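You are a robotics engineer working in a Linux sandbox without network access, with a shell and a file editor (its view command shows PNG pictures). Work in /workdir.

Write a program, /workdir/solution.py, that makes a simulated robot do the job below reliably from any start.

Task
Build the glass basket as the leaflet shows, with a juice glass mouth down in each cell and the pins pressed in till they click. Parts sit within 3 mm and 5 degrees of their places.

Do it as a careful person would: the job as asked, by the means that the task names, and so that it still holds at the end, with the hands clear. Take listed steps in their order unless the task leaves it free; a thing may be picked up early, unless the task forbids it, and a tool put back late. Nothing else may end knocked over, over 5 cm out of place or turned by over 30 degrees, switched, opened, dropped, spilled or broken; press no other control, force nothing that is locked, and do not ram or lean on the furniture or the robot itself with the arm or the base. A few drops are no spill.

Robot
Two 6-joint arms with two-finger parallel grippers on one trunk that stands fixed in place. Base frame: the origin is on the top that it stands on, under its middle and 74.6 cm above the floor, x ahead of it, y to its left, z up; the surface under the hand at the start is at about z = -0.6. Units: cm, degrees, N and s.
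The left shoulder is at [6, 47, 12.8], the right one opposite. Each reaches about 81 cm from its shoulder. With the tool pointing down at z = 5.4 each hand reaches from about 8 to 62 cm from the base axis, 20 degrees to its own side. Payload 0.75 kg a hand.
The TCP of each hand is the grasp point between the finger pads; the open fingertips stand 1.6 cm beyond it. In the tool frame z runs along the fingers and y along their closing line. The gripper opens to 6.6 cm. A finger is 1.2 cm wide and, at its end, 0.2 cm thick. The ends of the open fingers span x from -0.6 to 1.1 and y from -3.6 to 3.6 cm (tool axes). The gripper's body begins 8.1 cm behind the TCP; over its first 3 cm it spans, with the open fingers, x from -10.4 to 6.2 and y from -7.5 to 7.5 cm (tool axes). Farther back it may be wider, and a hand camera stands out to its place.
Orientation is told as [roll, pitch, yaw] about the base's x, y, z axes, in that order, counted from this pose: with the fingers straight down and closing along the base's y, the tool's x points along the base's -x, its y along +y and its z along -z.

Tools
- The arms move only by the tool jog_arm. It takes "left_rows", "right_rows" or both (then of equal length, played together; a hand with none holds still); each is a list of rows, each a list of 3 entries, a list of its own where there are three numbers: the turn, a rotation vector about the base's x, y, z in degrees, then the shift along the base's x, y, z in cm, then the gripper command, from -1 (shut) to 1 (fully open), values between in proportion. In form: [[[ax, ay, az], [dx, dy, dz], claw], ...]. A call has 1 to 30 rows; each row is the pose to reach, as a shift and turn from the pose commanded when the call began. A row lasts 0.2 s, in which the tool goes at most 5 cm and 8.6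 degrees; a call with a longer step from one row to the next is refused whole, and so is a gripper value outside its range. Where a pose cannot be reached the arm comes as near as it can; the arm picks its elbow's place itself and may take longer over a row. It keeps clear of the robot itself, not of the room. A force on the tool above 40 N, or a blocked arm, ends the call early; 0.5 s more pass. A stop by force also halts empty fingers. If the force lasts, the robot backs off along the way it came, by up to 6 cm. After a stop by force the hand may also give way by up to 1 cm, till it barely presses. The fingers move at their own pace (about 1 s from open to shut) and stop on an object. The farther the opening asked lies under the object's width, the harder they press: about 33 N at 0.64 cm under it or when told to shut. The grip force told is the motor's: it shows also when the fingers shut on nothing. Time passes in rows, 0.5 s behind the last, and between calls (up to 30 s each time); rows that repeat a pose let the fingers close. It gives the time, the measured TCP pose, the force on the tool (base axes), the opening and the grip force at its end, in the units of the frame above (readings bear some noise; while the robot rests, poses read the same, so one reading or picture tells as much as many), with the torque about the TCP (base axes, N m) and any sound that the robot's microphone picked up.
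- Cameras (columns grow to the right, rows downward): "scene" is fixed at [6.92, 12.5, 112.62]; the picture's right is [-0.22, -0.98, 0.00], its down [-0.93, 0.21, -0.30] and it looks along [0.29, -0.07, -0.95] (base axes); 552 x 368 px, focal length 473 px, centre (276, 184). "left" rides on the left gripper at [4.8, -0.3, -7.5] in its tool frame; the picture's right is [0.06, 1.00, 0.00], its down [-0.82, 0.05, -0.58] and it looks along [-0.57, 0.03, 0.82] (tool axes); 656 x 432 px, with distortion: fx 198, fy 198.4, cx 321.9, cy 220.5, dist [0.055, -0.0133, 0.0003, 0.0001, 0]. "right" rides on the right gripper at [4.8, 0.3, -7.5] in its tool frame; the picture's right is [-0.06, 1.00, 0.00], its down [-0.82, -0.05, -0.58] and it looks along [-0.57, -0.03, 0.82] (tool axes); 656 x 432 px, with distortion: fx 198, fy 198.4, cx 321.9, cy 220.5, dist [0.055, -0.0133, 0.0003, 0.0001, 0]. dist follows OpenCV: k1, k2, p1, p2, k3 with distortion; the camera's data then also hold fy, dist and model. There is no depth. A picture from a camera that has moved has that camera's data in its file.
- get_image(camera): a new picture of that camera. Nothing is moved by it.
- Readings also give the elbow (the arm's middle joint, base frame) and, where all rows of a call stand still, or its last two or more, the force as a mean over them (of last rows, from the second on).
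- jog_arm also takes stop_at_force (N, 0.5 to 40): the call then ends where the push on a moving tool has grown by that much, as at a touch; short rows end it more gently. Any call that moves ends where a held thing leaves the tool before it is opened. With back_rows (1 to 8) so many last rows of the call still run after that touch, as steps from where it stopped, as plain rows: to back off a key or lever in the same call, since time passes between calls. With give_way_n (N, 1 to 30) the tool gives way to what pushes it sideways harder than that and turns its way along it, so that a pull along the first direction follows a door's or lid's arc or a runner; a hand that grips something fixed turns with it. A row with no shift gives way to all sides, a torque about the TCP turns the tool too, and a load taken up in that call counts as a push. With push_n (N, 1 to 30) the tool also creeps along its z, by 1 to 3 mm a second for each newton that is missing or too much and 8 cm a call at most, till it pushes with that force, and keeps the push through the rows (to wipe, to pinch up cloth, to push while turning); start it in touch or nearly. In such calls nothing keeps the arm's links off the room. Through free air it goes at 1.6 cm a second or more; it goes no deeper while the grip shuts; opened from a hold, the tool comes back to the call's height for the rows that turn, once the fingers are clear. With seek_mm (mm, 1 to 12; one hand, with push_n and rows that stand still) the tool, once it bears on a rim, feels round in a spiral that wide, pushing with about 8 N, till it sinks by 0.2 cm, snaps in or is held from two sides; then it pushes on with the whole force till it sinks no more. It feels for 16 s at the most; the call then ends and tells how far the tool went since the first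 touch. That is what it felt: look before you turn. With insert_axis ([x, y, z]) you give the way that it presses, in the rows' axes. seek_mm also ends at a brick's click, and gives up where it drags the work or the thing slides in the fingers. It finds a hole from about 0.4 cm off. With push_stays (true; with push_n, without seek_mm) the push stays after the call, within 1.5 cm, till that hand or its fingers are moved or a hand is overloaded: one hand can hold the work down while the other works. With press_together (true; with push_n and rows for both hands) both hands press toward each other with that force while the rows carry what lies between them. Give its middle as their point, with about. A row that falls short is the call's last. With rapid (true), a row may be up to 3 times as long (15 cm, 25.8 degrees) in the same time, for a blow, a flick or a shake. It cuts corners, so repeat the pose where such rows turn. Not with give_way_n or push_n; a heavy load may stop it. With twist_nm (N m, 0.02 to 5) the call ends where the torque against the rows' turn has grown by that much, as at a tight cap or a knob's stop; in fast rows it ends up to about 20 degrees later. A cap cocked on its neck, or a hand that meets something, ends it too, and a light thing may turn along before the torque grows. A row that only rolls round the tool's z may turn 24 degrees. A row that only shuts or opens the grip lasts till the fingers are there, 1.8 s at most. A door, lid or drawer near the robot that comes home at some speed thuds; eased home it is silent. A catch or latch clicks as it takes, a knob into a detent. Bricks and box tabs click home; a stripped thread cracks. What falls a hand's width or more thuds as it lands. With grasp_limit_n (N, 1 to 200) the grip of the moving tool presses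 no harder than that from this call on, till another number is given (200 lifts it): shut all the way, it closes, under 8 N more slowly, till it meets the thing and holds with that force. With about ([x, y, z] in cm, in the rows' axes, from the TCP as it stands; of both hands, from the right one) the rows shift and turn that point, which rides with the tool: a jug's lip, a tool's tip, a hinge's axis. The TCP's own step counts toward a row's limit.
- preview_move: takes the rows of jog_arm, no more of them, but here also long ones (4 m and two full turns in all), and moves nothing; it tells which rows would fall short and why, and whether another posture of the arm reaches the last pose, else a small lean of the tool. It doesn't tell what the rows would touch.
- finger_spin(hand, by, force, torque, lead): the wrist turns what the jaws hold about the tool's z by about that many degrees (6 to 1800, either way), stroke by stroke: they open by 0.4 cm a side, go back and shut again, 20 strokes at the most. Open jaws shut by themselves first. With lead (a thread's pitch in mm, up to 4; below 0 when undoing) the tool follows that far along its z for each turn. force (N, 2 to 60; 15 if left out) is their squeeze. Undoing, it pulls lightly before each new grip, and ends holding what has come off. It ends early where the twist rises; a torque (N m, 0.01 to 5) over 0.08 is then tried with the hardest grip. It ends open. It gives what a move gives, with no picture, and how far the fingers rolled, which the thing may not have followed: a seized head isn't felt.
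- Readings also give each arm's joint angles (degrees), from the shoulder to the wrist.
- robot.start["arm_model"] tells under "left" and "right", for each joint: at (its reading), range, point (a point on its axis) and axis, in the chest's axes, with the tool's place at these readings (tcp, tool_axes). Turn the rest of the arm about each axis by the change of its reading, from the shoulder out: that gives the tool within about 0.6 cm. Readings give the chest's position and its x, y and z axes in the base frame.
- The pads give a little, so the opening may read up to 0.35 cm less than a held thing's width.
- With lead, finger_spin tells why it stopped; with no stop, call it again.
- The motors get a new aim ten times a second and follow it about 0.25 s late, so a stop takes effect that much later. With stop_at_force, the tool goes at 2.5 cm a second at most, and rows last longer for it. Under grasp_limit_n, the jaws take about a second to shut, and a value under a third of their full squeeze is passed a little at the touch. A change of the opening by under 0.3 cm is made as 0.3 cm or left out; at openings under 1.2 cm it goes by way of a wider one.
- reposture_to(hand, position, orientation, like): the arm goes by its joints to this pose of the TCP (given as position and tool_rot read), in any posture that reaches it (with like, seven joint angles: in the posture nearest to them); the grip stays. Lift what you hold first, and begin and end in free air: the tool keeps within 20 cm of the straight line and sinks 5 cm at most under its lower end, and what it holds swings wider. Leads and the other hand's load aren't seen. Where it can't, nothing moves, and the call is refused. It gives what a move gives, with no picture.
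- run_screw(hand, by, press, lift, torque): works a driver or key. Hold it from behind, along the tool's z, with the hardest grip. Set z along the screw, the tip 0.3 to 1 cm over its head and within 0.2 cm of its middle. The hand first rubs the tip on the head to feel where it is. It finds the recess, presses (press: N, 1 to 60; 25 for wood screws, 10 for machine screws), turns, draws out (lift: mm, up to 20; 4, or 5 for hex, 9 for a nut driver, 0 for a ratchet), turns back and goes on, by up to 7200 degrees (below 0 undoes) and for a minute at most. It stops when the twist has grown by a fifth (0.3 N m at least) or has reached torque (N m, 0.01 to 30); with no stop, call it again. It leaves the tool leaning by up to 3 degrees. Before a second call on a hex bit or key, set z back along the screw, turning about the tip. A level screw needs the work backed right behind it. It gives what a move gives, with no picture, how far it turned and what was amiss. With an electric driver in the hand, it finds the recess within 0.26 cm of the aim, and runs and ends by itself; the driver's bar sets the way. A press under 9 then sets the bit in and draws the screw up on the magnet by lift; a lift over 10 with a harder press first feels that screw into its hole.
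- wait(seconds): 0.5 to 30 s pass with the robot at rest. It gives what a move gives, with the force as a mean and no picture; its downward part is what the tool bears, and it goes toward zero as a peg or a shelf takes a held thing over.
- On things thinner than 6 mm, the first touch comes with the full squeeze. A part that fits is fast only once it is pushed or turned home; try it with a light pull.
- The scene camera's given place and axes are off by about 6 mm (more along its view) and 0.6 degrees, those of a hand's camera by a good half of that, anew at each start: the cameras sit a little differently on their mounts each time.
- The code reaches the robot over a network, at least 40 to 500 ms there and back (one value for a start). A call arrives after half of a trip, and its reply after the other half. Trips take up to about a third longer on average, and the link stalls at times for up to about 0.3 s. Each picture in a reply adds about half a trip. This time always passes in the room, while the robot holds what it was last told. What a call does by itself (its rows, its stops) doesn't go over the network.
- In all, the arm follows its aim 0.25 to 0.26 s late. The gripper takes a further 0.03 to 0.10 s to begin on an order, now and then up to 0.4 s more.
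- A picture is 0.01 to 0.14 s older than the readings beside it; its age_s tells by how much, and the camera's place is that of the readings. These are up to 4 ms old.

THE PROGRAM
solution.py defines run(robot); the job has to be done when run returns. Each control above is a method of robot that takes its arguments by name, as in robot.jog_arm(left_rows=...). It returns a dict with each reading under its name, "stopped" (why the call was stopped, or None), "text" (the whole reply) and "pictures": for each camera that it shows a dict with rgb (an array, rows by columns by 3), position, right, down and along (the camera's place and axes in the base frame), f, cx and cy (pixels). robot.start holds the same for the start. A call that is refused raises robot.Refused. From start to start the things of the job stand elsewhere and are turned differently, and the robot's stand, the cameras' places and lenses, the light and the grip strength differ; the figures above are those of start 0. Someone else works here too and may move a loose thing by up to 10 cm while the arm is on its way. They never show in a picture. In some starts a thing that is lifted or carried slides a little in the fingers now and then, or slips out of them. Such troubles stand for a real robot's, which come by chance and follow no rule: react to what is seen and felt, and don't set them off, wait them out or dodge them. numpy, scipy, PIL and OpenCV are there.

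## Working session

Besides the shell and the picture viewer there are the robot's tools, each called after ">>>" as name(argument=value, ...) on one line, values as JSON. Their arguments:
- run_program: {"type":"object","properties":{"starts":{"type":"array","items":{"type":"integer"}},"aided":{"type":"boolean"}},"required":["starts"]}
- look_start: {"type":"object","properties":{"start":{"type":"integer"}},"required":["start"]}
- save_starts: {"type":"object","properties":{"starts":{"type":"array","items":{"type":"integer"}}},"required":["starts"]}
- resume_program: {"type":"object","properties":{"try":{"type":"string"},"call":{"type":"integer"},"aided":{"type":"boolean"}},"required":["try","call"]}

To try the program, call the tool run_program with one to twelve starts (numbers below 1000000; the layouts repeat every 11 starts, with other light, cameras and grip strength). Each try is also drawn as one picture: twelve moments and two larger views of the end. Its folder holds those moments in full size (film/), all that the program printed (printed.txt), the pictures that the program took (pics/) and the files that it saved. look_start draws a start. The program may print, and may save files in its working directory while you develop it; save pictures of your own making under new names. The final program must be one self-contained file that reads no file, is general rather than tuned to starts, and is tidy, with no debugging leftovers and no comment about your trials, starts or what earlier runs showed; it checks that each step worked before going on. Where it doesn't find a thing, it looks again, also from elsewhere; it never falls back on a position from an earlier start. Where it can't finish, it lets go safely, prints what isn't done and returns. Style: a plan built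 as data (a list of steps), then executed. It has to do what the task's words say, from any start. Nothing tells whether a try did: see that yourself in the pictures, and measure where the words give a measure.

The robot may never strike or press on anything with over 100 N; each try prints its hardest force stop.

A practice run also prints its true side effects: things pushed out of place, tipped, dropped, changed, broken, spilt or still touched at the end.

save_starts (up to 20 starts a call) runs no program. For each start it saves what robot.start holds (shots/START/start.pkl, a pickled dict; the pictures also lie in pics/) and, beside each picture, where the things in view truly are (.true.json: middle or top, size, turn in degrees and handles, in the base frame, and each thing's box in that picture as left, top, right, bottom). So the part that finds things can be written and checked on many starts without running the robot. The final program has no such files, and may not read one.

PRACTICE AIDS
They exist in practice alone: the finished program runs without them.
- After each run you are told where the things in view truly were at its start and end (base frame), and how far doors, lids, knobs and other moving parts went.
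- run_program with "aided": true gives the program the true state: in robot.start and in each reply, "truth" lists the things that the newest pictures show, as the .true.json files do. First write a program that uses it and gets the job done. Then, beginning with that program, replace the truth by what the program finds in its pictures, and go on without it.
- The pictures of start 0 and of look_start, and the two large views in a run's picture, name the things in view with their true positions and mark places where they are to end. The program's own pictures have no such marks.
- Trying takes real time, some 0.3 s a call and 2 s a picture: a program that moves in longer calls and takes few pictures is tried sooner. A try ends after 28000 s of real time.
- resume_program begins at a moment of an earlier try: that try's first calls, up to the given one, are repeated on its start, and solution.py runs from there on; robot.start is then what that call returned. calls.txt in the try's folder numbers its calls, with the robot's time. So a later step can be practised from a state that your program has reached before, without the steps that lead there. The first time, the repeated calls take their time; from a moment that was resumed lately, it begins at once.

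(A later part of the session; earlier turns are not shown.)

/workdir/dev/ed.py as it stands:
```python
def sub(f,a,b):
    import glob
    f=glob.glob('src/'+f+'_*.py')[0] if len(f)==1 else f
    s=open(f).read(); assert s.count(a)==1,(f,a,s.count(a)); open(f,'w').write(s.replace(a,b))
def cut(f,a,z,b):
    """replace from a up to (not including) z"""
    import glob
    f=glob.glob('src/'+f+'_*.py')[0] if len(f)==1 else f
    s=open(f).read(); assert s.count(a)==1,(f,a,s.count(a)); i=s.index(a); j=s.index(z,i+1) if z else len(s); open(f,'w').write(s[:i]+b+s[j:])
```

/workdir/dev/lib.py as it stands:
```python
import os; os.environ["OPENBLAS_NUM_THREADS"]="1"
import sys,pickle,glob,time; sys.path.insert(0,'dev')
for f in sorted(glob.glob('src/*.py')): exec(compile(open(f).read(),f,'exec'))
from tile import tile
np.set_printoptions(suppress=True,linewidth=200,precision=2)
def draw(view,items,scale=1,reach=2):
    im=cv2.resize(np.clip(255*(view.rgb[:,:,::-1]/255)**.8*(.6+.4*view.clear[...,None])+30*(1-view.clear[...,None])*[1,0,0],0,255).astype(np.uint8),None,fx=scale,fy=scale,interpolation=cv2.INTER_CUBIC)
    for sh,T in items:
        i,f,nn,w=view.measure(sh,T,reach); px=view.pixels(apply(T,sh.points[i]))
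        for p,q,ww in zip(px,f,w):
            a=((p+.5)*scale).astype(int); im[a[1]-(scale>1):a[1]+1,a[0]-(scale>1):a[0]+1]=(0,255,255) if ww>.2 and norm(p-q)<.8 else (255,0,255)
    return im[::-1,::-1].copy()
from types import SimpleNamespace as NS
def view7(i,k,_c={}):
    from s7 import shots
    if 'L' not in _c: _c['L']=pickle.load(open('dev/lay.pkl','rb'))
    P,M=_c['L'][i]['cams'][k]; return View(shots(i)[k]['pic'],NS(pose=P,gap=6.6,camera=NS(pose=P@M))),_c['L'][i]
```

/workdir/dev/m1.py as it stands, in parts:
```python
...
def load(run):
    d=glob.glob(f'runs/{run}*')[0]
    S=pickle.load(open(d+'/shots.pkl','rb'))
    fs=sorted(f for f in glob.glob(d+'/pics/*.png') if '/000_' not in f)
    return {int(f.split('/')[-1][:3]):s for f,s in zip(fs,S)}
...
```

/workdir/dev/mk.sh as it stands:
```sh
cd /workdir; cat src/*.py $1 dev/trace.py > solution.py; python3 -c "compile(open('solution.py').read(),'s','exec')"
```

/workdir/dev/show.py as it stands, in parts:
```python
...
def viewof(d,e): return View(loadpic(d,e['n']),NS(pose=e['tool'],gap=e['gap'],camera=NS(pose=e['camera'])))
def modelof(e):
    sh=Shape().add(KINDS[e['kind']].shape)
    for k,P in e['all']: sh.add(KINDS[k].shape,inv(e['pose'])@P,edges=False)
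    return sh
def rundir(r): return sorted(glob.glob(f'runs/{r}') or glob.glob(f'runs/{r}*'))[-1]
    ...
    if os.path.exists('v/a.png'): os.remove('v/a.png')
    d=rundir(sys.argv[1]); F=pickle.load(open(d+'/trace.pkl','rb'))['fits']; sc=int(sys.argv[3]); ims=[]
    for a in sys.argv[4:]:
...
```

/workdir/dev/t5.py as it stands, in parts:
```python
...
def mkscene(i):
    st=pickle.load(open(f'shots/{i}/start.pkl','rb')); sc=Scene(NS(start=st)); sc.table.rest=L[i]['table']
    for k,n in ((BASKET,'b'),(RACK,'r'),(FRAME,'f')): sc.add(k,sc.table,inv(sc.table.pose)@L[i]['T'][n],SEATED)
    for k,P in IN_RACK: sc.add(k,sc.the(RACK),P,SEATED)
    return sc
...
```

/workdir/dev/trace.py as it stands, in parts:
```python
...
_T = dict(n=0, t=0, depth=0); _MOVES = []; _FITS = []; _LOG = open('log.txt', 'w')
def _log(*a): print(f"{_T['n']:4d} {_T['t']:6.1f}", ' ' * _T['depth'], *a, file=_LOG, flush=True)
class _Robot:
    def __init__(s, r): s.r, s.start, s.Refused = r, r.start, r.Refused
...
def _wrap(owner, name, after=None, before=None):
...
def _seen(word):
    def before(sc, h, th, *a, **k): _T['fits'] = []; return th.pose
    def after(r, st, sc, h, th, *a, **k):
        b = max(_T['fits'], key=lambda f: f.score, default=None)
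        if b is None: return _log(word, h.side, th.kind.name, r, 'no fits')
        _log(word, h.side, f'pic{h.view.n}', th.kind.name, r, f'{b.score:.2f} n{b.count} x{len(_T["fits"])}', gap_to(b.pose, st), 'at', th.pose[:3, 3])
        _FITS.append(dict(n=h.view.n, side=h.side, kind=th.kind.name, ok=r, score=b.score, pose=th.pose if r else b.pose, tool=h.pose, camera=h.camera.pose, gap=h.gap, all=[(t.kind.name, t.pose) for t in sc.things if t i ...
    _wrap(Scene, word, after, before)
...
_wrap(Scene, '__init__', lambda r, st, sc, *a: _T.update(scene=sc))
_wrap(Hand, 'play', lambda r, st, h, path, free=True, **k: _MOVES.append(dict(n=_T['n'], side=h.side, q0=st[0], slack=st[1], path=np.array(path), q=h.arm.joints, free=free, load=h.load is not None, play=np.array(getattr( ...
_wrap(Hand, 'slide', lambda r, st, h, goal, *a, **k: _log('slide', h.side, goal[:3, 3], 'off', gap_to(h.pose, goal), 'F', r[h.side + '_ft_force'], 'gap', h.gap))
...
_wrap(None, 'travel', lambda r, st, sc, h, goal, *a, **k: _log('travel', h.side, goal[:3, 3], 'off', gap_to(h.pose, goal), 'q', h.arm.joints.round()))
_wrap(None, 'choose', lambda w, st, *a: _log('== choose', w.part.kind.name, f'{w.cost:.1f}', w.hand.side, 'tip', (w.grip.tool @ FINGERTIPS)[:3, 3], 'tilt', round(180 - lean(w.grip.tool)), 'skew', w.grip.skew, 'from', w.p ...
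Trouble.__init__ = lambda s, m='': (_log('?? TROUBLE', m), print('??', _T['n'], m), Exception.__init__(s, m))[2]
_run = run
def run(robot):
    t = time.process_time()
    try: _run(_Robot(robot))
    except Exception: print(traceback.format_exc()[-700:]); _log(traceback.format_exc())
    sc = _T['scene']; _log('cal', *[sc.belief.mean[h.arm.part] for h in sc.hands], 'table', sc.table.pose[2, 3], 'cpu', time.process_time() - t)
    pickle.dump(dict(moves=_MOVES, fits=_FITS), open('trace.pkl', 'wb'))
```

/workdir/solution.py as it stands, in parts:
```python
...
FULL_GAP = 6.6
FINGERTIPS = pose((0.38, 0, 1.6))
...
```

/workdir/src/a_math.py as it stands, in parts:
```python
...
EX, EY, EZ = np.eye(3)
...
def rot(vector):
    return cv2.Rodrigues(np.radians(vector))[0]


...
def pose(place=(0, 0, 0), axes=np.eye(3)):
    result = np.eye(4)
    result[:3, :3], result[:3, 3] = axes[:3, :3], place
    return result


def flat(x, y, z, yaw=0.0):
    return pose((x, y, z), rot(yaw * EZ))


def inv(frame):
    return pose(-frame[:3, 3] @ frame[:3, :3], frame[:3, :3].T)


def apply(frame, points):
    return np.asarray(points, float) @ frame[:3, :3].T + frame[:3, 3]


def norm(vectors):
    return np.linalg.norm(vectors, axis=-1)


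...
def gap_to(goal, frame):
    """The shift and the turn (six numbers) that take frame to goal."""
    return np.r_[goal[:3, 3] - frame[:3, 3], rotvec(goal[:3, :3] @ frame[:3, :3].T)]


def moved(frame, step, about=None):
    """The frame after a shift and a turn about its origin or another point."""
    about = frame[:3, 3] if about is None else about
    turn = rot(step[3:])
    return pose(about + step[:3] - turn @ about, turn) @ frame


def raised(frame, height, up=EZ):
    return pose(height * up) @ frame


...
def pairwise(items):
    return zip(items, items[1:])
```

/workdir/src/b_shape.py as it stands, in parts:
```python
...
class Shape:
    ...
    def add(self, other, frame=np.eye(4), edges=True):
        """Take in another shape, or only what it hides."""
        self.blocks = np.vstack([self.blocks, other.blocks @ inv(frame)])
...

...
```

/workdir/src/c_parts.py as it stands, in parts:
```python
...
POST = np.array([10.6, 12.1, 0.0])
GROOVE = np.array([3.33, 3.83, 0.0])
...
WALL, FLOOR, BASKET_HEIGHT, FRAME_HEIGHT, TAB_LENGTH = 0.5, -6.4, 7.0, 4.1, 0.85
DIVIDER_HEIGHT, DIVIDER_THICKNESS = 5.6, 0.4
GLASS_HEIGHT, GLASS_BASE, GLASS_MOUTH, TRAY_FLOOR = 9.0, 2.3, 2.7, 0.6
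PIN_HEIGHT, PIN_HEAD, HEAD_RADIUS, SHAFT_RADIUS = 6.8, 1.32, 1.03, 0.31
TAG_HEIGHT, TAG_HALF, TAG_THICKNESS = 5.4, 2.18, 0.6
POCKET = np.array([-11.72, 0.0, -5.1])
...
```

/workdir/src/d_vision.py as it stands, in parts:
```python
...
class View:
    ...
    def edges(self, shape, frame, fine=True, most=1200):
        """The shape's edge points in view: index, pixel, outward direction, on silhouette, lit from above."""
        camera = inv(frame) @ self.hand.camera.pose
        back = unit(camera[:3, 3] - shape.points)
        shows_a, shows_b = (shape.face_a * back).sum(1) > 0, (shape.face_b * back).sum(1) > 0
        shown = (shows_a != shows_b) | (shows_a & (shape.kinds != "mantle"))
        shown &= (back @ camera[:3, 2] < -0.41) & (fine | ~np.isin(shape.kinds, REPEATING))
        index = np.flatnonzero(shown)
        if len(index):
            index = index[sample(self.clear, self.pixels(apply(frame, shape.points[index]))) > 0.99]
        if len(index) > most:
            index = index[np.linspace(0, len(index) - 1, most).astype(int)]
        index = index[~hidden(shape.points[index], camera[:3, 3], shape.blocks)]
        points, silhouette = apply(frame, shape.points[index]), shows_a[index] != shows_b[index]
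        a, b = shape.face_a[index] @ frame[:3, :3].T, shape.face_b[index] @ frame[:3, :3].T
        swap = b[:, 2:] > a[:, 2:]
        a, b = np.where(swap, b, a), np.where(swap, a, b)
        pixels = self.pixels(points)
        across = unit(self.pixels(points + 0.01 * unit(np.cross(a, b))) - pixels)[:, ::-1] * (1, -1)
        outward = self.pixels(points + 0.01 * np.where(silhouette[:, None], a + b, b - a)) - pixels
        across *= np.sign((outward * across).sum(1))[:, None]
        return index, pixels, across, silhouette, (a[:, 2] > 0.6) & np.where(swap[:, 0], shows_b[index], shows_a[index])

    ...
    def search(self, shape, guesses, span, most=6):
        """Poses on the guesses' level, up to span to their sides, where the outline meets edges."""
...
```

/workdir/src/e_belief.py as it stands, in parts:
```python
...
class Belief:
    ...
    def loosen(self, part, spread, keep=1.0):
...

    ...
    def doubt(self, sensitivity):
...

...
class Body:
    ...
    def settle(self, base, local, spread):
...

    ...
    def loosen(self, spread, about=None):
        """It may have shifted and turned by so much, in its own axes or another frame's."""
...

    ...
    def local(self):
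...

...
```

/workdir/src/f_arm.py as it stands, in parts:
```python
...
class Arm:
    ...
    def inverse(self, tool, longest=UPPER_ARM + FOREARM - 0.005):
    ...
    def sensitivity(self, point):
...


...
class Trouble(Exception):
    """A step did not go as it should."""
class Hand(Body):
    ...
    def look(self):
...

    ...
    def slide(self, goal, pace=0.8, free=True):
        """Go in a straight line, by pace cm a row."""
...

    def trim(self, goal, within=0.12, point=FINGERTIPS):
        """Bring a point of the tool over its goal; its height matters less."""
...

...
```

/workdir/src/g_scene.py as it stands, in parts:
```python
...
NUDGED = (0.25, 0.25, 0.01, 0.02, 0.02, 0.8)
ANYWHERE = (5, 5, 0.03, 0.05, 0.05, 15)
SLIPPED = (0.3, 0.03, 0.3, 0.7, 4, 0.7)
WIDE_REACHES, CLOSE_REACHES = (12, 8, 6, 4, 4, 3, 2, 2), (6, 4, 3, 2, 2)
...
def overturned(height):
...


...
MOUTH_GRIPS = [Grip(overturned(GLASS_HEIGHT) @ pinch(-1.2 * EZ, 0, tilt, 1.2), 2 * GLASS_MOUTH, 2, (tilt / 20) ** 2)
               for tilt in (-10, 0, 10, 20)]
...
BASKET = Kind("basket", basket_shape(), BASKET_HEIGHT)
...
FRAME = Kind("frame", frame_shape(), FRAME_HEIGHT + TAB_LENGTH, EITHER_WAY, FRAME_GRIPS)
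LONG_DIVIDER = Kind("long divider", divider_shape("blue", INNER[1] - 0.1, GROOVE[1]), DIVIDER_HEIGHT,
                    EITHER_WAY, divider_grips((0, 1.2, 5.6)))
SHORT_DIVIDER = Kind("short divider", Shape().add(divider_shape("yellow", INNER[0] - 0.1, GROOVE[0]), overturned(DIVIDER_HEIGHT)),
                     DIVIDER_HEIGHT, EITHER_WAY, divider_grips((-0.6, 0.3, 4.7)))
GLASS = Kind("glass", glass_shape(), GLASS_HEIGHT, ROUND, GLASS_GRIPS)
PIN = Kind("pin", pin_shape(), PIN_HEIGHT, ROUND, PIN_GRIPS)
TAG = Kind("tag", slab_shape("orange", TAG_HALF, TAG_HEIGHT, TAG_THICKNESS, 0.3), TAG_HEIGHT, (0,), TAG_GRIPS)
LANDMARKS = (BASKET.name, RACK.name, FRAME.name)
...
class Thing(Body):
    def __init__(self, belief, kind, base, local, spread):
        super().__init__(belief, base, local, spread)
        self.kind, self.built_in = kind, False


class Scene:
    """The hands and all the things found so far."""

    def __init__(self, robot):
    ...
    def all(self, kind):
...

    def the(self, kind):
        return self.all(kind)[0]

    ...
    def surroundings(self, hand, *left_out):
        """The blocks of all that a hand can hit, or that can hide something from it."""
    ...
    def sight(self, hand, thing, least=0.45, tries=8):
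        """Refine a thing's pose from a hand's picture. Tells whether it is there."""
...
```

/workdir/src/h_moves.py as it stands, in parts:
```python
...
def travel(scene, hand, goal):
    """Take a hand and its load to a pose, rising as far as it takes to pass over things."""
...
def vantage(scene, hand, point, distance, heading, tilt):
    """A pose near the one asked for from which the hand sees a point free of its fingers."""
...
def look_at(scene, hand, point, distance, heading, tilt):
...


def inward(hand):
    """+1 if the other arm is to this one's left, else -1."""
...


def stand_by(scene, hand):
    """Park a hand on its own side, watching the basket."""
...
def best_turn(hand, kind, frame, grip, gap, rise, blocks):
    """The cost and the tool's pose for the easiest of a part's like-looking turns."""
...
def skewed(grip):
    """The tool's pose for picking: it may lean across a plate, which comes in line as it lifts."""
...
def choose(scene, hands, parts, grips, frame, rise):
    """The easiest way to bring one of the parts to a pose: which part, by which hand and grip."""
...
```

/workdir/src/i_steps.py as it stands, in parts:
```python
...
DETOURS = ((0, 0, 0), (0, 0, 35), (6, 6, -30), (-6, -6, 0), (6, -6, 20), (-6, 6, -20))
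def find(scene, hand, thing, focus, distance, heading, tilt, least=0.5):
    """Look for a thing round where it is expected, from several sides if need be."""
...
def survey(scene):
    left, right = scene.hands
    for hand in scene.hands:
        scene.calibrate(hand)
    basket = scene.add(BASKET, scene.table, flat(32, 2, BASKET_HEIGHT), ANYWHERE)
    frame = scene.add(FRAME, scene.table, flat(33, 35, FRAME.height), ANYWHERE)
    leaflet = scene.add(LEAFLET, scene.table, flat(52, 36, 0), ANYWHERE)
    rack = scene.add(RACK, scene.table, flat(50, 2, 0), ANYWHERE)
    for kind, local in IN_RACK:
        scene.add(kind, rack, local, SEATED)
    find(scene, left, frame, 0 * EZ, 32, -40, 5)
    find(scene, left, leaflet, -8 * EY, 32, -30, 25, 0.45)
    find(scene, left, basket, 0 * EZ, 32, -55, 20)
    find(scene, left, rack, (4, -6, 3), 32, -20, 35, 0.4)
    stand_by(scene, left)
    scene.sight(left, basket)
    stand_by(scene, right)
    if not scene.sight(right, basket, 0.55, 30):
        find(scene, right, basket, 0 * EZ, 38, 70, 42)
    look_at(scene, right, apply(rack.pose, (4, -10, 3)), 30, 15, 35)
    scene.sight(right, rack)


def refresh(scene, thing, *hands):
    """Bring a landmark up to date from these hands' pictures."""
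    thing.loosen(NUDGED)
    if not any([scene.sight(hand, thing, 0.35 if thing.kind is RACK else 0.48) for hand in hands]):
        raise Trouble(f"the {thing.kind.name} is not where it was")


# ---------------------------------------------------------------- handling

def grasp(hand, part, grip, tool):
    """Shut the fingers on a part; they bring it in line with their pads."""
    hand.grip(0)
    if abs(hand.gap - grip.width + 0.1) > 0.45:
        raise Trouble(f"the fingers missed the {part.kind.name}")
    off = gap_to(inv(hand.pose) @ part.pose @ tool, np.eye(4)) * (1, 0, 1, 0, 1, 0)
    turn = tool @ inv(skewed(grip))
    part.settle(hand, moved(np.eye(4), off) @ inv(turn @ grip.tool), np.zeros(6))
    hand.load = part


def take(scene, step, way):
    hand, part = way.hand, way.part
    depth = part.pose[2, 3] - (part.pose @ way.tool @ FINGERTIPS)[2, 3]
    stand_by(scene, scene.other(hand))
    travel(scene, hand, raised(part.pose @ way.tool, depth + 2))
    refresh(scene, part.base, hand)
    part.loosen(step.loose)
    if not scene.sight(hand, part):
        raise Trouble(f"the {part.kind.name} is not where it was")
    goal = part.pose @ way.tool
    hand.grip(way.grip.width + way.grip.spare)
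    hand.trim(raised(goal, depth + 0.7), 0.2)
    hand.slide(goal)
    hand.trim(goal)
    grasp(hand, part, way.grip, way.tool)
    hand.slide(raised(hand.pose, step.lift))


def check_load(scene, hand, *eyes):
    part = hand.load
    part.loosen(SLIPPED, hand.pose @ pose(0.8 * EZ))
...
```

```bash
cd /workdir && cat > /tmp/p.py <<'E'
import sys; sys.path.insert(0,'dev')
from ed import *
sub('i','find(scene, left, frame, 0 * EZ, 32, -40, 5)','find(scene, left, frame, 0 * EZ, 32, -40, 5, 0.42)')
cut('i','def refresh(',None,'''def refresh(scene, thing, *hands):
    """Bring a landmark up to date from these hands' pictures."""
    thing.loosen(NUDGED)
    if not any([scene.sight(hand, thing, 0.45 if thing.kind is BASKET else 0.33) for hand in hands]):
        raise Trouble(f"the {thing.kind.name} is not where it was")


def spot_glasses(scene, hand, middle):
    """Add the glasses that stand round a point, either way up, and are not known yet."""
    view, level = hand.look(), flat(*middle[:2], scene.table.pose[2, 3] + TRAY_FLOOR + GLASS_HEIGHT)
    fits = [view.fit(GLASS.shape, guess, np.diag(STANDING) ** 2, np.zeros(6), CLOSE_REACHES)
            for stand in (level, level @ overturned(GLASS_HEIGHT)) for guess in view.search(GLASS.shape, [stand], 18, 20)]
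    for fit in sorted(fits, key=lambda fit: -fit.score):
        free = all(norm((fit.pose - glass.pose)[:2, 3]) > 4.4 for glass in scene.all(GLASS))
        if free and fit.score > 0.5 and fit.count > 45 and len(scene.all(GLASS)) < len(CELLS):
            scene.add(GLASS, scene.table, inv(scene.table.pose) @ fit.pose, STANDING)


def find_glasses(scene):
    hand = scene.right
    middle = np.mean([glass.pose[:3, 3] for glass in scene.loose(GLASS)] + [(31, -27, 0)], 0) * (1, 1, 0) + 6 * EZ
    for x, y, turn in DETOURS:
        look_at(scene, hand, middle + (x, y, 0), 31, 20 + turn, 0)
        for glass in scene.loose(GLASS):
            glass.loosen(STANDING)
            if (x, y, turn) == DETOURS[0] and not scene.sight(hand, glass, 0.5):
                scene.things.remove(glass)
        if len(scene.all(GLASS)) < len(CELLS):
            spot_glasses(scene, hand, middle + (x, y, 0))
        if len(scene.all(GLASS)) == len(CELLS):
            break


# ---------------------------------------------------------------- handling

HANDOVER = pose((42, 3, 26), rot(-90 * EX))
NUDGES = ((0, 0), (0, 0), (0.15, 0), (-0.15, 0), (0, 0.15), (0, -0.15))


def reach_for(scene, step, way, up=EZ):
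    """Close in on a part, look again from near by, and shut the fingers on it."""
    hand, part, grip = way.hand, way.part, way.grip
    top = max(apply(part.pose, [0 * EZ, -part.kind.height * EZ]) @ up)
    depth = top - (part.pose @ way.tool @ FINGERTIPS)[:3, 3] @ up
    travel(scene, hand, raised(part.pose @ way.tool, depth + 2.5, up))
    if part.base in scene.things:
        refresh(scene, part.base, hand)
    part.loosen(OFFERED if part.base in scene.hands else step.loose, part.foot)
    if not scene.sight(hand, part, 0.4):
        raise Trouble(f"the {part.kind.name} is not where it was")
    goal = part.pose @ way.tool
    hand.grip(grip.width + grip.spare)
    hand.trim(raised(goal, depth + 0.8, up), 0.2)
    hand.slide(goal)
    hand.trim(goal)
    hand.grip(0)
    if abs(hand.gap - grip.width + 0.1) > 0.45:
        raise Trouble(f"the fingers missed the {part.kind.name}")
    off = gap_to(inv(hand.pose) @ goal, np.eye(4)) * (1, 0, 1, 0, 1, 0)
    part.settle(hand, moved(np.eye(4), off) @ inv(way.tool @ inv(skewed(grip)) @ grip.tool), np.zeros(6))
    hand.load = part


def let_go(hand, back, up=EZ):
    hand.load = None
    hand.grip(hand.gap + 0.9)
    hand.slide(raised(hand.pose, back, up))
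    hand.grip(FULL_GAP)


def fetch(scene, step, place):
    """Pick up the part that is easiest to bring to a place. Glasses that stand mouth up go first."""
    if step.kind is GLASS:
        find_glasses(scene)
    parts = scene.loose(step.kind)
    upturned = [part for part in parts if part.pose[2, 2] < 0]
    if upturned:
        way = choose(scene, [scene.right], upturned, MOUTH_GRIPS, HANDOVER, 0)
    elif parts:
        way = choose(scene, scene.hands, parts, step.kind.grips, raised(scene.the(step.base).pose @ place, step.stops[-1]),
                     step.stops[0] - step.stops[-1])
    else:
        raise Trouble(f"no {step.kind.name} is to be seen")
    stand_by(scene, scene.other(way.hand))
    lift = step.stops[0] if way.part.base is scene.the(step.base) else step.lift
    reach_for(scene, step, way)
    way.hand.slide(raised(way.hand.pose, lift))
    return way.hand


def hand_over(scene, step, place):
    """Pass a glass held by its mouth to the other hand, which takes it by its base."""
    giver, taker, glass = scene.right, scene.left, scene.right.load
    travel(scene, giver, best_turn(giver, GLASS, HANDOVER, inv(glass.local), giver.gap, 0, scene.surroundings(None, glass).blocks)[1])
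    check_load(scene, giver, giver)
    up = HANDOVER[:3, 2]
    reach_for(scene, step, choose(scene, [taker], [glass], GLASS.grips, scene.the(BASKET).pose @ place, step.stops[0]), up)
    let_go(giver, 4, -up)
    stand_by(scene, giver)
    return taker


def check_load(scene, hand, *eyes):
    part = hand.load
    part.loosen(SLIPPED, hand.pose @ pose(0.8 * EZ))
    if not any([scene.sight(eye, part, 0.4) for eye in eyes]):
        print(f"the {part.kind.name} is not in the fingers as it was")


def riding(part, frame):
    """By how much a part's highest-riding point is above where that pose would have it."""
    return (apply(part.pose, part.kind.shape.points) - apply(frame, part.kind.shape.points))[:, 2].max()


def set_in(scene, step, hand, place):
    """Lower the held part into its place by stages, watched by both hands; start over where it catches."""
    part, base, other = hand.load, scene.the(step.base), scene.other(hand)
    hover, entry, *stages = step.stops
    tool = best_turn(hand, part.kind, raised(base.pose @ place, stages[-1]), inv(part.local), hand.gap + 0.7,
                     hover - stages[-1], scene.surroundings(None, part).blocks)[1]
    place = inv(base.pose) @ raised(tool, -stages[-1]) @ part.local

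    def goal(height):
        return base.pose @ pose((*nudge, height)) @ place @ inv(part.local)

    def watch():
        refresh(scene, base, other, hand)
        check_load(scene, hand, other, hand)

    def lower(top, bottom):
        for height in np.linspace(top, bottom - 0.25, 2 + int((top - bottom) / 0.9))[1:]:
            hand.slide(goal(height), 0.45, free=False)
            if gap_to(hand.pose, goal(height))[2] > 0.8:
                break
        watch()
        return riding(part, raised(base.pose @ place, bottom)) < min(0.9, entry / 3)

    nudge = NUDGES[0]
    travel(scene, hand, goal(hover))
    for nudge in NUDGES:
        watch()
        hand.trim(goal(entry + 0.6), 0.3, inv(hand.pose) @ part.foot)
        watch()
        hand.trim(goal(entry), 0.1, inv(hand.pose) @ part.foot)
        if all(lower(*heights) for heights in pairwise([entry] + stages)):
            break
        hand.slide(raised(hand.pose, goal(hover)[2, 3] - hand.pose[2, 3]))
    else:
        raise Trouble(f"the {part.kind.name} does not go into its place")
    part.settle(base, place, (0.12, 0.12, 0.3, 1.5, 1.5, 0.5))
    let_go(hand, 5)
    refresh(scene, base, other, hand)
    scene.sight(other, part)
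    scene.sight(hand, part)
    print(part.kind.name, gap_to(part.local, place).round(2))
    part.built_in = True


def build_in(scene, step, place):
    hand = next((hand for hand in scene.hands if hand.load), None) or fetch(scene, step, place)
    if hand.load.local[2, 2] > 0:
        hand = hand_over(scene, step, place)
    set_in(scene, step, hand, place)


def recover(scene):
    for hand in scene.hands:
        if hand.load is None and hand.opening < FULL_GAP:
            let_go(hand, 5)
        if hand.load is None:
            stand_by(scene, hand)


# ---------------------------------------------------------------- the plan

Step = namedtuple("Step", "action kind base places loose lift stops")
DIVIDER_TOP = FLOOR + DIVIDER_HEIGHT
CELLS = [pose(2 * GROOVE * (a, b, 0) + (FLOOR + GLASS_HEIGHT) * EZ) for b, a in product((1, 0, -1), repeat=2)]
POSTS = [pose(POST * (a, b, 0) + PIN_HEAD * EZ) for b, a in product((1, -1), repeat=2)]
IN_CLIPS = (0.08, 0.2, 0.03, 0.1, 2.5, 0.4)
PLAN = [
    Step(build_in, LONG_DIVIDER, BASKET, [flat(x, 0, DIVIDER_TOP) for x in (GROOVE[0], -GROOVE[0])], IN_CLIPS, 3.4, (8.5, 6.4, 4, 0)),
    Step(build_in, SHORT_DIVIDER, BASKET, [flat(0, y, DIVIDER_TOP, 90) for y in (GROOVE[1], -GROOVE[1])], IN_CLIPS, 3.4, (8.5, 6.4, 4, 0)),
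    Step(build_in, GLASS, BASKET, CELLS, STANDING, 3, (11, 6.6, 3.8, 0)),
    Step(build_in, FRAME, BASKET, [pose(FRAME_HEIGHT * EZ)], NUDGED, 3, (6, 1.5, 0)),
    Step(build_in, PIN, FRAME, POSTS, (0.08, 0.08, 0.08, 1.2, 1.2, 0), 4.2, (8, 6, 3)),
    Step(build_in, TAG, BASKET, [pose(POCKET + TAG_HEIGHT * EZ)], (0.1, 0.25, 0.05, 0.3, 2, 1), 3, (5, 2.8, 0)),
]


def run(robot):
    scene = Scene(robot)
    survey(scene)
    for step in PLAN:
        for place in step.places:
            for _ in range(2):
                try:
                    step.action(scene, step, place)
                    break
                except Trouble:
                    recover(scene)
            else:
                return
    for hand in scene.hands:
        stand_by(scene, hand)
''')
sub('g','SLIPPED = (0.3, 0.03, 0.3, 0.7, 4, 0.7)','''STANDING = (0.6, 0.6, 0.3, 0.6, 0.6, 0.01)
SLIPPED = (0.25, 0.03, 0.25, 1.2, 3, 0.7)
OFFERED = (0.6, 0.6, 0.6, 2, 2, 0)''')
sub('g','''        self.kind, self.built_in = kind, False
''','''        self.kind, self.built_in = kind, False

    @property
    def foot(self):
        return self.pose @ pose(-self.kind.height * EZ)
''')
sub('g','''    def the(self''','''    def loose(self, kind):
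        return [thing for thing in self.all(kind) if not thing.built_in]

    def the(self''')
sub('dev/trace.py',"f'pic{h.view.n}'","f'pic{h.look().n}'")
sub('dev/trace.py',"n=h.view.n","n=h.look().n")
sub('dev/trace.py',"(h.arm.joints, h.slack)","(h.arm.joints, h.sense)")
sub('dev/trace.py',", 'to', w.place[:3, 3]","")
sub('dev/trace.py',"Trouble.__init__ =","_wrap(None, 'riding', lambda r, st, p, f: _log('-- riding', p.kind.name, round(r, 2), gap_to(p.pose, f)))\n_wrap(None, 'spot_glasses', lambda r, st, sc, h, *a: _log('spot', f'pic{h.look().n}', *[f'{\"du\"[int(g.pose[2, 2] < 0)]}{g.pose[:2, 3].round(1)}' for g in sc.loose(GLASS)]))\nTrouble.__init__ =")
E
python3 /tmp/p.py; sh dev/mk.sh
```

```text
(no output)
```

>>> run_program(starts=[0,3,5,8])

```text
start 0: the program ran to its end; ended at 58 s after 30 calls; force stops 0; side effects: gr long is still touched; picture: runs/010_start0/film.png
truly, at the start (base frame, cm): 
truly, at the end (base frame, cm): 
?? 27 the basket is not where it was
?? 30 the basket is not where it was

start 3: the program ran to its end; ended at 318 s after 271 calls; force stops 0; side effects: gr long is still touched; picture: runs/010_start3/film.png
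truly, at the start (base frame, cm): 
truly, at the end (base frame, cm): 
long divider [-0.04  0.04  0.37  0.75 -0.69  0.16]
the long divider is not in the fingers as it was
the long divider is not in the fingers as it was
the long divider is not in the fingers as it was
the long divider is not in the fingers as it was
the long divider is not in the fingers as it was
the long divider is not in the fingers as it was
the long divider is not in the fingers as it was
the long divider is not in the fingers as it was
the long divider is not in the fingers as it was
the long divider is not in the fingers as it was
the long divider is not in the fingers as it was
the long divider is not in the fingers as it was
the long divider is not in the fingers as it was
the long divider is not in the fingers as it was
the long divider is not in the fingers as it was
the long divider is not in the fingers as it was
the long divider is not in the fingers as it was
?? 165 the long divider does not go into its place
the long divider is not in the fingers as it was
the long divider is not in the fingers as it was
the long divider is not in the fingers as it was
the long divider is not in the fingers as it was
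the long divider is not in the fingers as it was
the long divider is not in the fingers as it was
the long divider is not in the fingers as it was
the long divider is not in the fingers as it was
the long divider is not in the fingers as it was
the long divider is not in the fingers as it was
the long divider is not in the fingers as it was
the long divider is not in the fingers as it was
the long divider is not in the fingers as it was
the long divider is not in the fingers as it was
the long divider is not in the fingers as it was
the long divider is not in the fingers as it was
the long divider is not in the fingers as it was
the long divider is not in the fingers as it was
the long divider is not in the fingers as it was
the long divider is not in the fingers as it was
the long divider is not in the fingers as it was
the long divider is not in the fingers as it was
the long divider is not in the fingers as it was
?? 271 the long divider does not go into its place

start 5: the program ran to its end; ended at 297 s after 241 calls; force stops 0; side effects: gr long is still touched; picture: runs/010_start5/film.png
truly, at the start (base frame, cm): 
truly, at the end (base frame, cm): 
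the long divider is not in the fingers as it was
?? 140 the long divider does not go into its place
?? 240 the long divider does not go into its place

start 8: the program ran to its end; ended at 309 s after 260 calls; force stops 0; side effects: gr long is still touched; picture: runs/010_start8/film.png
truly, at the start (base frame, cm): 
truly, at the end (base frame, cm): 
long divider [-0.01 -0.02  0.01 -1.57  1.53  0.  ]
the long divider is not in the fingers as it was
the long divider is not in the fingers as it was
the long divider is not in the fingers as it was
the long divider is not in the fingers as it was
the long divider is not in the fingers as it was
the long divider is not in the fingers as it was
the long divider is not in the fingers as it was
the long divider is not in the fingers as it was
the long divider is not in the fingers as it was
the long divider is not in the fingers as it was
the long divider is not in the fingers as it was
?? 150 the long divider does not go into its place
the long divider is not in the fingers as it was
the long divider is not in the fingers as it was
the long divider is not in the fingers as it was
the long divider is not in the fingers as it was
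the long divider is not in the fingers as it was
the long divider is not in the fingers as it was
?? 259 the long divider does not go into its place
```

```bash
cd /workdir && python3 - <<'E'
import sys; sys.path.insert(0,'dev')
from ed import *
sub('dev/trace.py',"(_log('?? TROUBLE', m), print('??', _T['n'], m), Exception.__init__(s, m))[2]","(_log('?? TROUBLE', m), _T.update(tr=_T.get('tr', 0) + 1, last=f\"{_T['n']} {m}\"), Exception.__init__(s, m))[2]\n_print = print\ndef print(*a): _log('>>', *a)")
sub('dev/trace.py',"except Exception: print(traceback.format_exc()[-700:])","except Exception: _print(traceback.format_exc()[-400:])")
sub('dev/trace.py',"    pickle.dump(dict(moves","    _print('built', sum(t.built_in for t in sc.things), 'troubles', _T.get('tr', 0), _T.get('last', '')[:90])\n    pickle.dump(dict(moves")
sub('dev/trace.py',"*a, file=_LOG, flush=True)","*[_fmt(x) for x in a], file=_LOG, flush=True)")
sub('dev/trace.py',"def _log(*a): print(f\"{_T['n']:4d} {_T['t']:6.1f}\", ' ' * _T['depth'],","def _fmt(x): return '[' + ' '.join(f'{v:.2f}'.rstrip('0').rstrip('.').replace('0.', '.') if abs(v) < 1 else f'{v:.3g}' for v in x) + ']' if isinstance(x, (np.ndarray, list)) else x\ndef _log(*a): _print(_T['n'],")
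E
sed 's/  */ /g' runs/010_start0/log.txt | grep -E 'sight|seek|choose' | cut -c1-130; sed 's/  */ /g' runs/010_start5/log.txt | sed -n 14,52p | cut -c1-130
```

```text
 4 4.3 seek left pic4 frame True 0.57 n911 x10 [-0.45 -4.93 -0.25 0.71 2.96 9.48] at [34.6 29.74 4.43]
 6 8.6 seek left pic6 leaflet True 0.74 n123 x10 [ 1.63 -0.92 0.02 -0. -0. 2.64] at [53.63 35.08 -0.5 ]
 8 13.2 seek left pic8 basket True 0.82 n1034 x10 [ 1.71 -2.51 0.01 -0.58 0.48 -1.53] at [33.48 -0.4 6.49]
 10 17.9 seek left pic10 rack True 0.66 n634 x10 [ 0.78 -2.19 0.25 -0.34 -0.67 1.37] at [50.44 -0.37 -0.56]
 12 24.6 sight left pic12 basket True 0.78 n963 x1 [ 0.08 0.09 -0.09 0.15 -0.32 0.08] at [33.28 -0.65 6.36]
 14 29.9 sight right pic14 basket True 0.82 n932 x1 [-0.28 0.43 0.42 0.98 -0.22 -1.28] at [32.68 -0.96 6.32]
 16 34.3 sight right pic16 rack True 0.75 n634 x1 [ 0.07 0.41 0.6 0.79 -0.94 0.05] at [49.73 -0.99 -0.76]
 16 34.3 == choose long divider 0.4 right tip [ 0. 0. -1.9] tilt 30 skew 0 from [49.73 -0.99 5.64]
 18 39.1 sight right pic18 rack True 0.50 n762 x9 [-0.05 0. -0.16 0.05 -0.09 0.1 ] at [49.61 -1.05 -0.78]
 18 39.1 sight right pic18 long divider True 1.00 n125 x1 [-0.01 0. 0. -0.05 -0.31 -0. ] at [49.6 -1.06 5.62]
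 26 52.9 sight left pic26 basket False 0.38 n879 x9 [-0.31 0.27 0. 0.01 -0. 0.49] at [32.56 -1.08 6.21]
 27 52.9 sight right pic27 basket False 0.33 n871 x9 [0.15 0.3 0.08 0.25 0.03 0.3 ] at [32.56 -1.08 6.21]
 29 56.2 sight left pic29 basket False 0.38 n879 x9 [-0.32 0.28 0.01 0.01 -0.04 0.59] at [32.56 -1.08 6.21]
 30 56.2 sight right pic30 basket False 0.32 n874 x9 [0.15 0.38 0.03 0.13 0.14 0.55] at [32.56 -1.08 6.21]
 14 31.0 sight right pic14 basket True 0.73 n935 x1 [ 0.29 0.43 0.24 0.84 -0.3 0.01] at [29.5 -1.39 6.9 ]
 15 36.0 travel right [ 41.88 -14.71 22.69] off [-0.31 -0.05 -0.42 -1.93 0.44 0.18] q [ 50. 6. 91. -24. 57. 42.]
 16 36.0 sight right pic16 rack True 0.59 n642 x9 [-0.07 0.14 0.23 0.45 -0.42 0.26] at [48.7 -1.61 -0.12]
 16 36.0 == choose long divider 0.3 right tip [ 0. -1.2 -1.9] tilt 20 skew 0 from [48.7 -1.61 6.28]
 17 42.7 travel right [48.75 -3. 10.41] off [-0. -0.15 -0.19 0.42 1.32 -0.15] q [ 40. 51. 36. 18. 81. -53.]
 18 42.7 sight right pic18 rack True 0.49 n821 x9 [ 0.06 -0.05 -0.03 -0.03 -0.29 0.02] at [48.71 -1.7 -0.15]
 18 42.7 sight right pic18 long divider True 0.94 n139 x1 [-0.01 -0.03 -0. 0.12 -0.38 0.08] at [48.69 -1.73 6.25]
 19 46.1 grip right 1.7 1.74 0.1 moved [ 0.11 0.08 0.04 0.21 -0.18 0.03]
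 20 47.4 slide right [48.75 -3.12 8.68] off [-0.08 0.06 -0.05 0.3 0.59 0.24] F [12.5, 10.9, 1.0] gap 1.74
 21 49.1 slide right [48.75 -3.12 5.98] off [-0.18 -0.14 -0.26 -0.36 -0.1 -0.08] F [5.0, 4.1, 0.6] gap 1.74
 22 50.2 slide right [48.75 -3.12 5.98] off [0.06 0.06 0.31 0.23 0.11 0.19] F [-9.2, -8.3, -0.6] gap 1.74
 23 51.3 slide right [48.75 -3.12 5.98] off [-0.02 -0.05 0.08 0.03 0.19 -0.17] F [11.0, 10.0, 0.0] gap 1.74
 24 52.8 grip right 0 0.31 24.4 moved [ 0.05 -0.06 -0.05 -0.19 -0.29 -0.11]
 25 54.7 slide right [48.78 -3.23 9.41] off [ 0.11 0.14 0.13 0.18 -0.21 0.19] F [-0.7, -1.2, -3.7] gap 0.31
 26 57.8 travel right [32.67 -3.09 14.31] off [ 0.07 0.01 -0.03 -0.49 -0.2 0.06] q [ 55. 21. 80. 12. 62. -38.]
 27 57.8 sight left pic27 basket True 0.74 n922 x1 [0.02 0.01 0. 0.01 0.01 0.02] at [29.4 -1.5 6.85]
 28 57.8 sight right pic28 basket True 0.66 n955 x9 [-0.02 -0.05 0.04 -0.02 0.18 -0.03] at [29.41 -1.5 6.86]
 28 57.8 sight left pic27 long divider False 0.17 n216 x9 [ 0.02 -0.01 0.2 0.57 0.28 0.15] at [32.79 -1.55 14.5 ]
 28 57.8 sight right pic28 long divider True 0.82 n34 x1 [-0.03 0.18 0.47 -5.78 -0.83 -0.37] at [32.75 -1.37 14.97]
 29 60.9 slide right [32.73 -3.19 12.19] off [-0.04 -0.14 -0.15 -0.19 -0.23 -0.35] F [5.5, 7.8, -0.5] gap 0.31
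 30 60.9 sight left pic30 basket True 0.73 n911 x1 [0. 0. 0. 0. 0. 0.01] at [29.41 -1.5 6.86]
 31 60.9 sight right pic31 basket True 0.70 n890 x1 [ 0.03 0.01 0. 0.01 0.06 -0. ] at [29.41 -1.5 6.86]
 31 60.9 sight left pic30 long divider False 0.22 n224 x9 [ 0.02 -0.06 -0.07 4.13 1.09 0.17] at [32.68 -1.73 12.91]
 31 60.9 sight right pic31 long divider False 0.68 n16 x9 [-0.02 0.21 0.4 -3.76 -0.82 -0.65] at [32.68 -1.73 12.91]
 32 63.1 slide right [32.73 -3.19 11.58] off [-0.02 -0.13 0.04 0.12 -0.01 -0.11] F [0.8, 1.1, 2.4] gap 0.31
 33 64.2 slide right [32.73 -3.19 11.58] off [ 0.1 -0.05 -0.05 -0.38 0.27 -0.18] F [-3.6, -5.0, -1.0] gap 0.31
 34 65.3 slide right [32.73 -3.19 11.58] off [-0.01 -0.01 -0.18 -0.28 0.09 0.33] F [6.2, 6.7, 0.1] gap 0.31
 35 66.5 slide right [32.73 -3.19 11.58] off [ 0.01 0.03 0.03 0.32 -0.19 -0.1 ] F [5.6, 7.0, -0.6] gap 0.31
 36 68.0 slide right [32.73 -3.19 10.7 ] off [-0.09 0.03 0.28 0.23 0.09 -0.06] F [0.7, 1.1, 2.3] gap 0.31
 37 69.5 slide right [32.73 -3.19 9.82] off [-0.03 -0.05 0.29 0.24 -0.08 0.07] F [1.2, -0.4, 2.9] gap 0.31
 38 70.9 slide right [32.73 -3.18 8.93] off [ 0.04 0.08 0.82 0.84 -0.26 -0.01] F [-0.1, -2.8, 9.6] gap 0.31
 39 70.9 sight left pic39 basket True 0.74 n879 x1 [ 0.08 0.36 0. 0. -0.01 0.18] at [29.49 -1.14 6.86]
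 40 70.9 sight right pic40 basket True 0.70 n810 x1 [ 0.01 0.01 -0.02 0.03 0.06 0.04] at [29.5 -1.14 6.85]
 40 70.9 sight left pic39 long divider False 0.18 n213 x9 [ 0.01 -0.29 -0.12 5.17 1.1 0.18] at [32.77 -1.53 10.66]
 40 70.9 sight right pic40 long divider True 0.86 n31 x1 [-0.04 -0.08 0.37 2.33 -0.19 0.26] at [32.73 -1.61 11.02]
 40 70.9 -- riding long divider 1.6 [-0.1 -0.4 0.98 3.14 -0.5 0.05]
 41 73.9 slide right [32.76 -3.11 13.37] off [-0.06 0.04 0.16 -0.14 0.07 -0. ] F [-0.4, 1.3, -4.1] gap 0.31
 42 73.9 sight left pic42 basket True 0.75 n920 x1 [-0.02 -0.03 -0. 0. 0. -0.09] at [29.48 -1.17 6.85]
 43 73.9 sight right pic43 basket True 0.69 n939 x1 [ 0.01 0.01 0.02 -0.03 -0. -0.04] at [29.47 -1.17 6.85]
```

```bash
cd /workdir && python3 dev/show.py 010_start0 2 2 26:170,200,500,432 27:170,100,500,332 && cp v/a.png v/b.png && python3 dev/show.py 010_start5 2 2 27:170,200,500,432 28:170,150,500,382 && python3 -c "
import cv2,numpy as np; cv2.imwrite('v/a.png',np.vstack([cv2.imread('v/b.png'),cv2.imread('v/a.png')]))"
```

```text
(no output)
```

View /workdir/v/a.png

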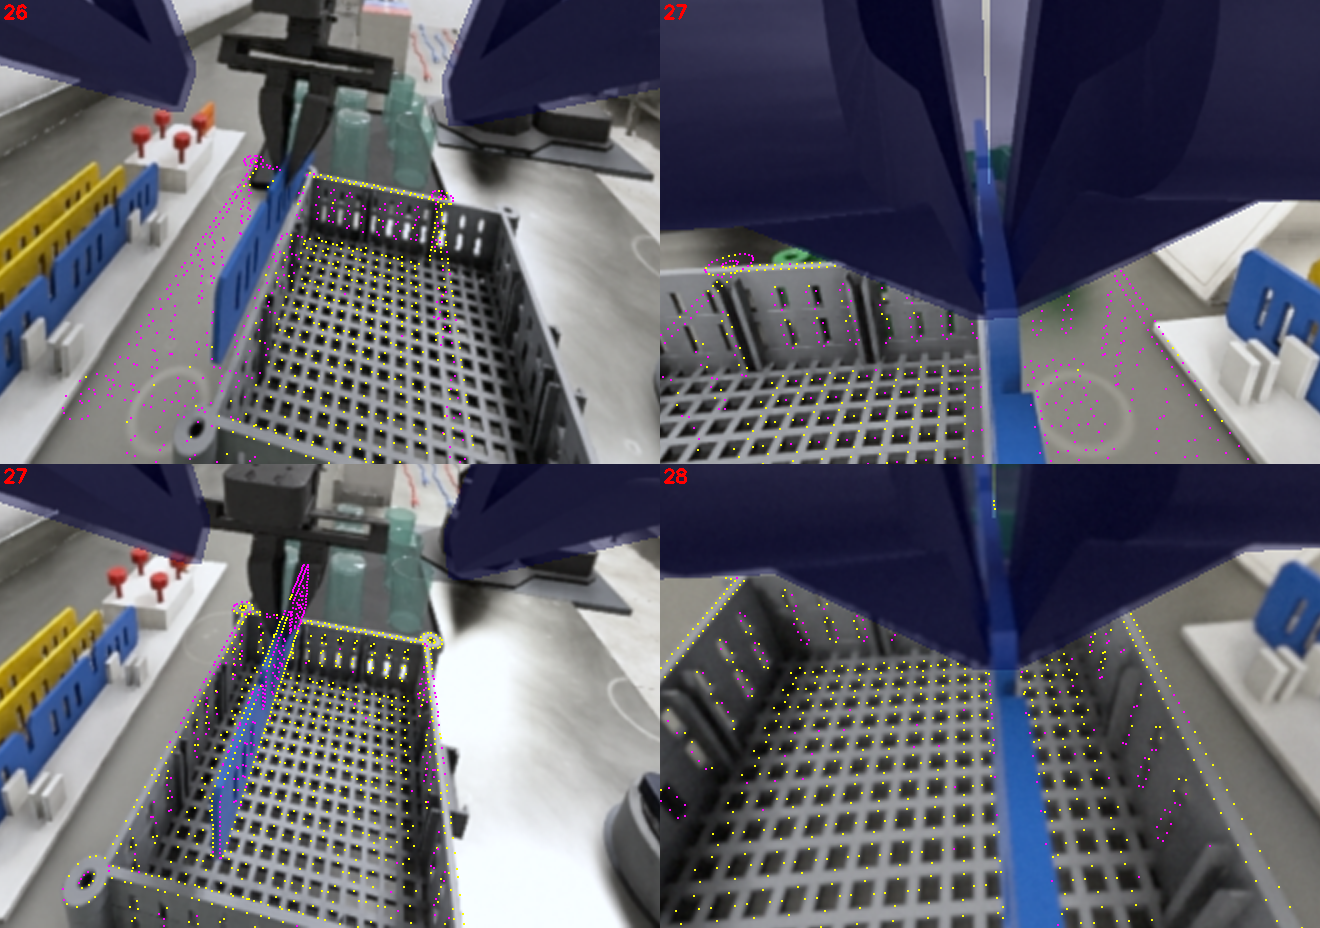

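```bash
cd /workdir && cat > /tmp/p.py <<'E'
import sys; sys.path.insert(0,'dev')
from ed import *
sub('d','''        shows_a, shows_b = (shape.face_a * back).sum(1) > 0, (shape.face_b * back).sum(1) > 0
        shown = (shows_a != shows_b) | (shows_a & (shape.kinds != "mantle"))
''','''        facing = (shape.face_a * back).sum(1)
        shows_a, shows_b = facing > 0, (shape.face_b * back).sum(1) > 0
        shown = np.where(shape.kinds == "slot", facing > 0.68, (shows_a != shows_b) | (shows_a & (shape.kinds != "mantle")))
''')
sub('dev/trace.py',"def before(sc, h, th, *a, **k): _T['fits'] = []; return th.pose","def before(sc, h, th, *a, **k): h.look(); _T.update(fits=[], pre=dict(prior=th.pose, cam0=h.camera.pose, tool0=h.pose, doubt=sc.belief.doubt(sc.sensitivity(h, th)), blocks=sc.surroundings(h, th).blocks.astype(np.float32))); return th.pose")
sub('dev/trace.py',"all=[(t.kind.name, t.pose) for t in sc.things if t is not th]","all=[(t.kind.name, t.pose) for t in sc.things if t is not th], **_T['pre']")
sub('dev/show.py',"    for k,P in e['all']:","    if 'blocks' in e: return sh.add(NS(blocks=e['blocks']),inv(e['prior']),edges=False)\n    for k,P in e['all']:")
E
python3 /tmp/p.py; cat > dev/t9.py <<'E'
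from show import *
from t5 import mkscene
for r in ('008_start8','008_start0','010_start0','010_start5','010_start3'):
    d=rundir(r); F=pickle.load(open(d+'/trace.pkl','rb'))['fits'][:60]; R={}
    for e in F:
        v=viewof(d,e); f=v.fit(modelof(e),e['pose'],np.diag([.2,.2,.1,.5,.5,.5])**2,np.zeros(6),CLOSE_REACHES)
        s=f"{e['score']:.2f}>{f.score:.2f}".replace('0.','')
        if e['kind'] in LANDMARKS and len(R.get(e['kind'],[]))<12:
            s+='/'+'%d'%(100*max(v.fit(modelof(e),e['pose']@pose(sh),np.diag([.3,.3,.05,.3,.3,.8])**2,np.zeros(6),WIDE_REACHES).score for sh in ((2.6,0,0),(0,2.6,0),(-3.9,0,0),(0,-3.9,0))))
        R.setdefault(e['kind'],[]).append(s)
    for k in R: print(r,k,*R[k][:14])
sc=mkscene(0)
for i in (0,3,7):
  sc=mkscene(i)
  for h in sc.hands:
    for dist,hd,t in ((38,45,42),(42,50,45),(42,55,52)):
        T=vantage(sc,h,sc.the(BASKET).pose[:3,3],dist,hd*inward(h),t); c=apply(inv(sc.the(BASKET).pose),(T@h.camera.local)[:3,3])
        print(i,h.side,dist,hd,t,'tcp',apply(inv(sc.the(BASKET).pose),T[:3,3]).round(),'cam',c.round(),h.arm.inverse(T).round())
E
python3 dev/t9.py
```

```text
008_start8 frame 46>76/18 50>81/26 49>71/26 60>76/18
008_start8 leaflet 80>90
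008_start8 basket 65>80/48 57>68/49 66>77/49 64>67/41 62>70/74 63>67/41 65>68/45 70>61/33 61>68/71 61>57/32 65>70/40 70>80/37 64>64 62>57
008_start8 rack 60>75/40 68>80/45 52>65/37 51>47/27 50>39/34 58>55/30
008_start8 long divider 91>91 97>99 58>61 51>63 05>92 90>91 90>90 18>59 23>41 68>81
008_start8 short divider 96>96 98>99 06>18 16>37 78>83 94>95 95>96 52>51 19>34 87>83
008_start0 frame 59>77/18
008_start0 leaflet 71>79
008_start0 basket 81>92/48 77>85/53 81>88/46 77>85/53 79>83/58 75>83/53 82>84/41
008_start0 rack 66>68/38 74>87/44 49>64/40 40>60/41
008_start0 long divider 64>69 70>63 09>12 25>47 65>91 43>85
010_start0 frame 57>76/18
010_start0 leaflet 74>80
010_start0 basket 82>91/47 78>83/48 82>90/46 38>36/36 33>32/35 38>36/36 32>31/31
010_start0 rack 66>68/37 75>88/46 50>60/39
010_start0 long divider 1.00>1.01
010_start5 frame 49>78/21
010_start5 leaflet 53>91
010_start5 basket 83>93/51 79>87/50 73>70/46 74>81/47 66>68/71 73>79/46 70>72/57 74>78/50 70>65/61 75>81/51 69>71/46 72>78/50 68>71 73>76
010_start5 rack 66>72/38 59>71/36 49>68/41
010_start5 long divider 94>98 17>50 82>75 22>51 68>75 18>49 86>75 21>53 83>87 20>50 77>80 21>47 82>82 30>45
010_start3 frame 50>81/19
010_start3 leaflet 84>96
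010_start3 basket 80>90/51 70>74/46 76>78/46 74>78/47 74>80/79 74>77/44 72>78/83 71>73/45 70>73/69 68>63/35 59>58/65 71>66/41 77>81 72>75
010_start3 rack 69>86/46 61>72/37 58>68/41 53>48/28
010_start3 long divider 87>74 14>46 96>66 18>46 62>68 18>45 65>70 30>50 91>68 38>71 94>95 97>97 63>68 20>32
0 left 38 45 42 tcp [-18.   8.  23.] cam [-25.  12.  26.] [-93.  -8.  96.  38.  74. -68.]
0 left 42 50 45 tcp [-17.  10.  28.] cam [-25.  14.  31.] [-89. -11.  88.  30.  81. -53.]
0 left 42 55 52 tcp [-25.   9.  22.] cam [-33.  12.  22.] [-112.   -7.  103.   52.   84.  -92.]
0 right 38 45 42 tcp [-16. -11.  23.] cam [-23. -16.  26.] [ 93. -13. 101. -38.  74.  68.]
0 right 42 50 45 tcp [-21. -10.  25.] cam [-29. -14.  27.] [105.  -4.  90. -45.  89.  84.]
0 right 42 55 52 tcp [-23. -13.  22.] cam [-31. -18.  22.] [113. -11. 107. -52.  85.  93.]
3 left 38 45 42 tcp [-19.   4.  23.] cam [-27.   6.  26.] [-108.   -7.   96.   42.   93.  -91.]
3 left 42 50 45 tcp [-23.   7.  25.] cam [-31.  10.  27.] [-118.  -12.   99.   45.   98.  -94.]
3 left 42 55 52 tcp [-27.  11.  18.] cam [-35.  15.  17.] [-137.  -11.  121.   54.   98. -118.]
3 right 38 45 42 tcp [-13. -14.  23.] cam [-19. -21.  26.] [ 92.  -9.  97. -33.  64.  55.]
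3 right 42 50 45 tcp [-19. -15.  25.] cam [-26. -20.  27.] [105.  -4.  90. -43.  79.  74.]
3 right 42 55 52 tcp [-19. -18.  22.] cam [-26. -24.  22.] [111. -12. 109. -52.  71.  83.]
7 left 38 45 42 tcp [-20.   1.  23.] cam [-28.   1.  26.] [-99.  -5.  93.  42.  88. -83.]
7 left 42 50 45 tcp [-24.   3.  25.] cam [-32.   4.  27.] [-107.  -12.   98.   45.   91.  -85.]
7 left 42 55 52 tcp [-29.   6.  18.] cam [-37.   8.  17.] [-126.  -15.  123.   58.   90. -111.]
7 right 38 45 42 tcp [-10. -17.  23.] cam [-15. -24.  26.] [ 82. -12. 100. -28.  60.  44.]
7 right 42 50 45 tcp [-16. -18.  25.] cam [-22. -24.  27.] [ 97. -10.  96. -41.  74.  67.]
7 right 42 55 52 tcp [-21. -16.  22.] cam [-28. -22.  22.] [108.   1.  94. -52.  82.  89.]
```

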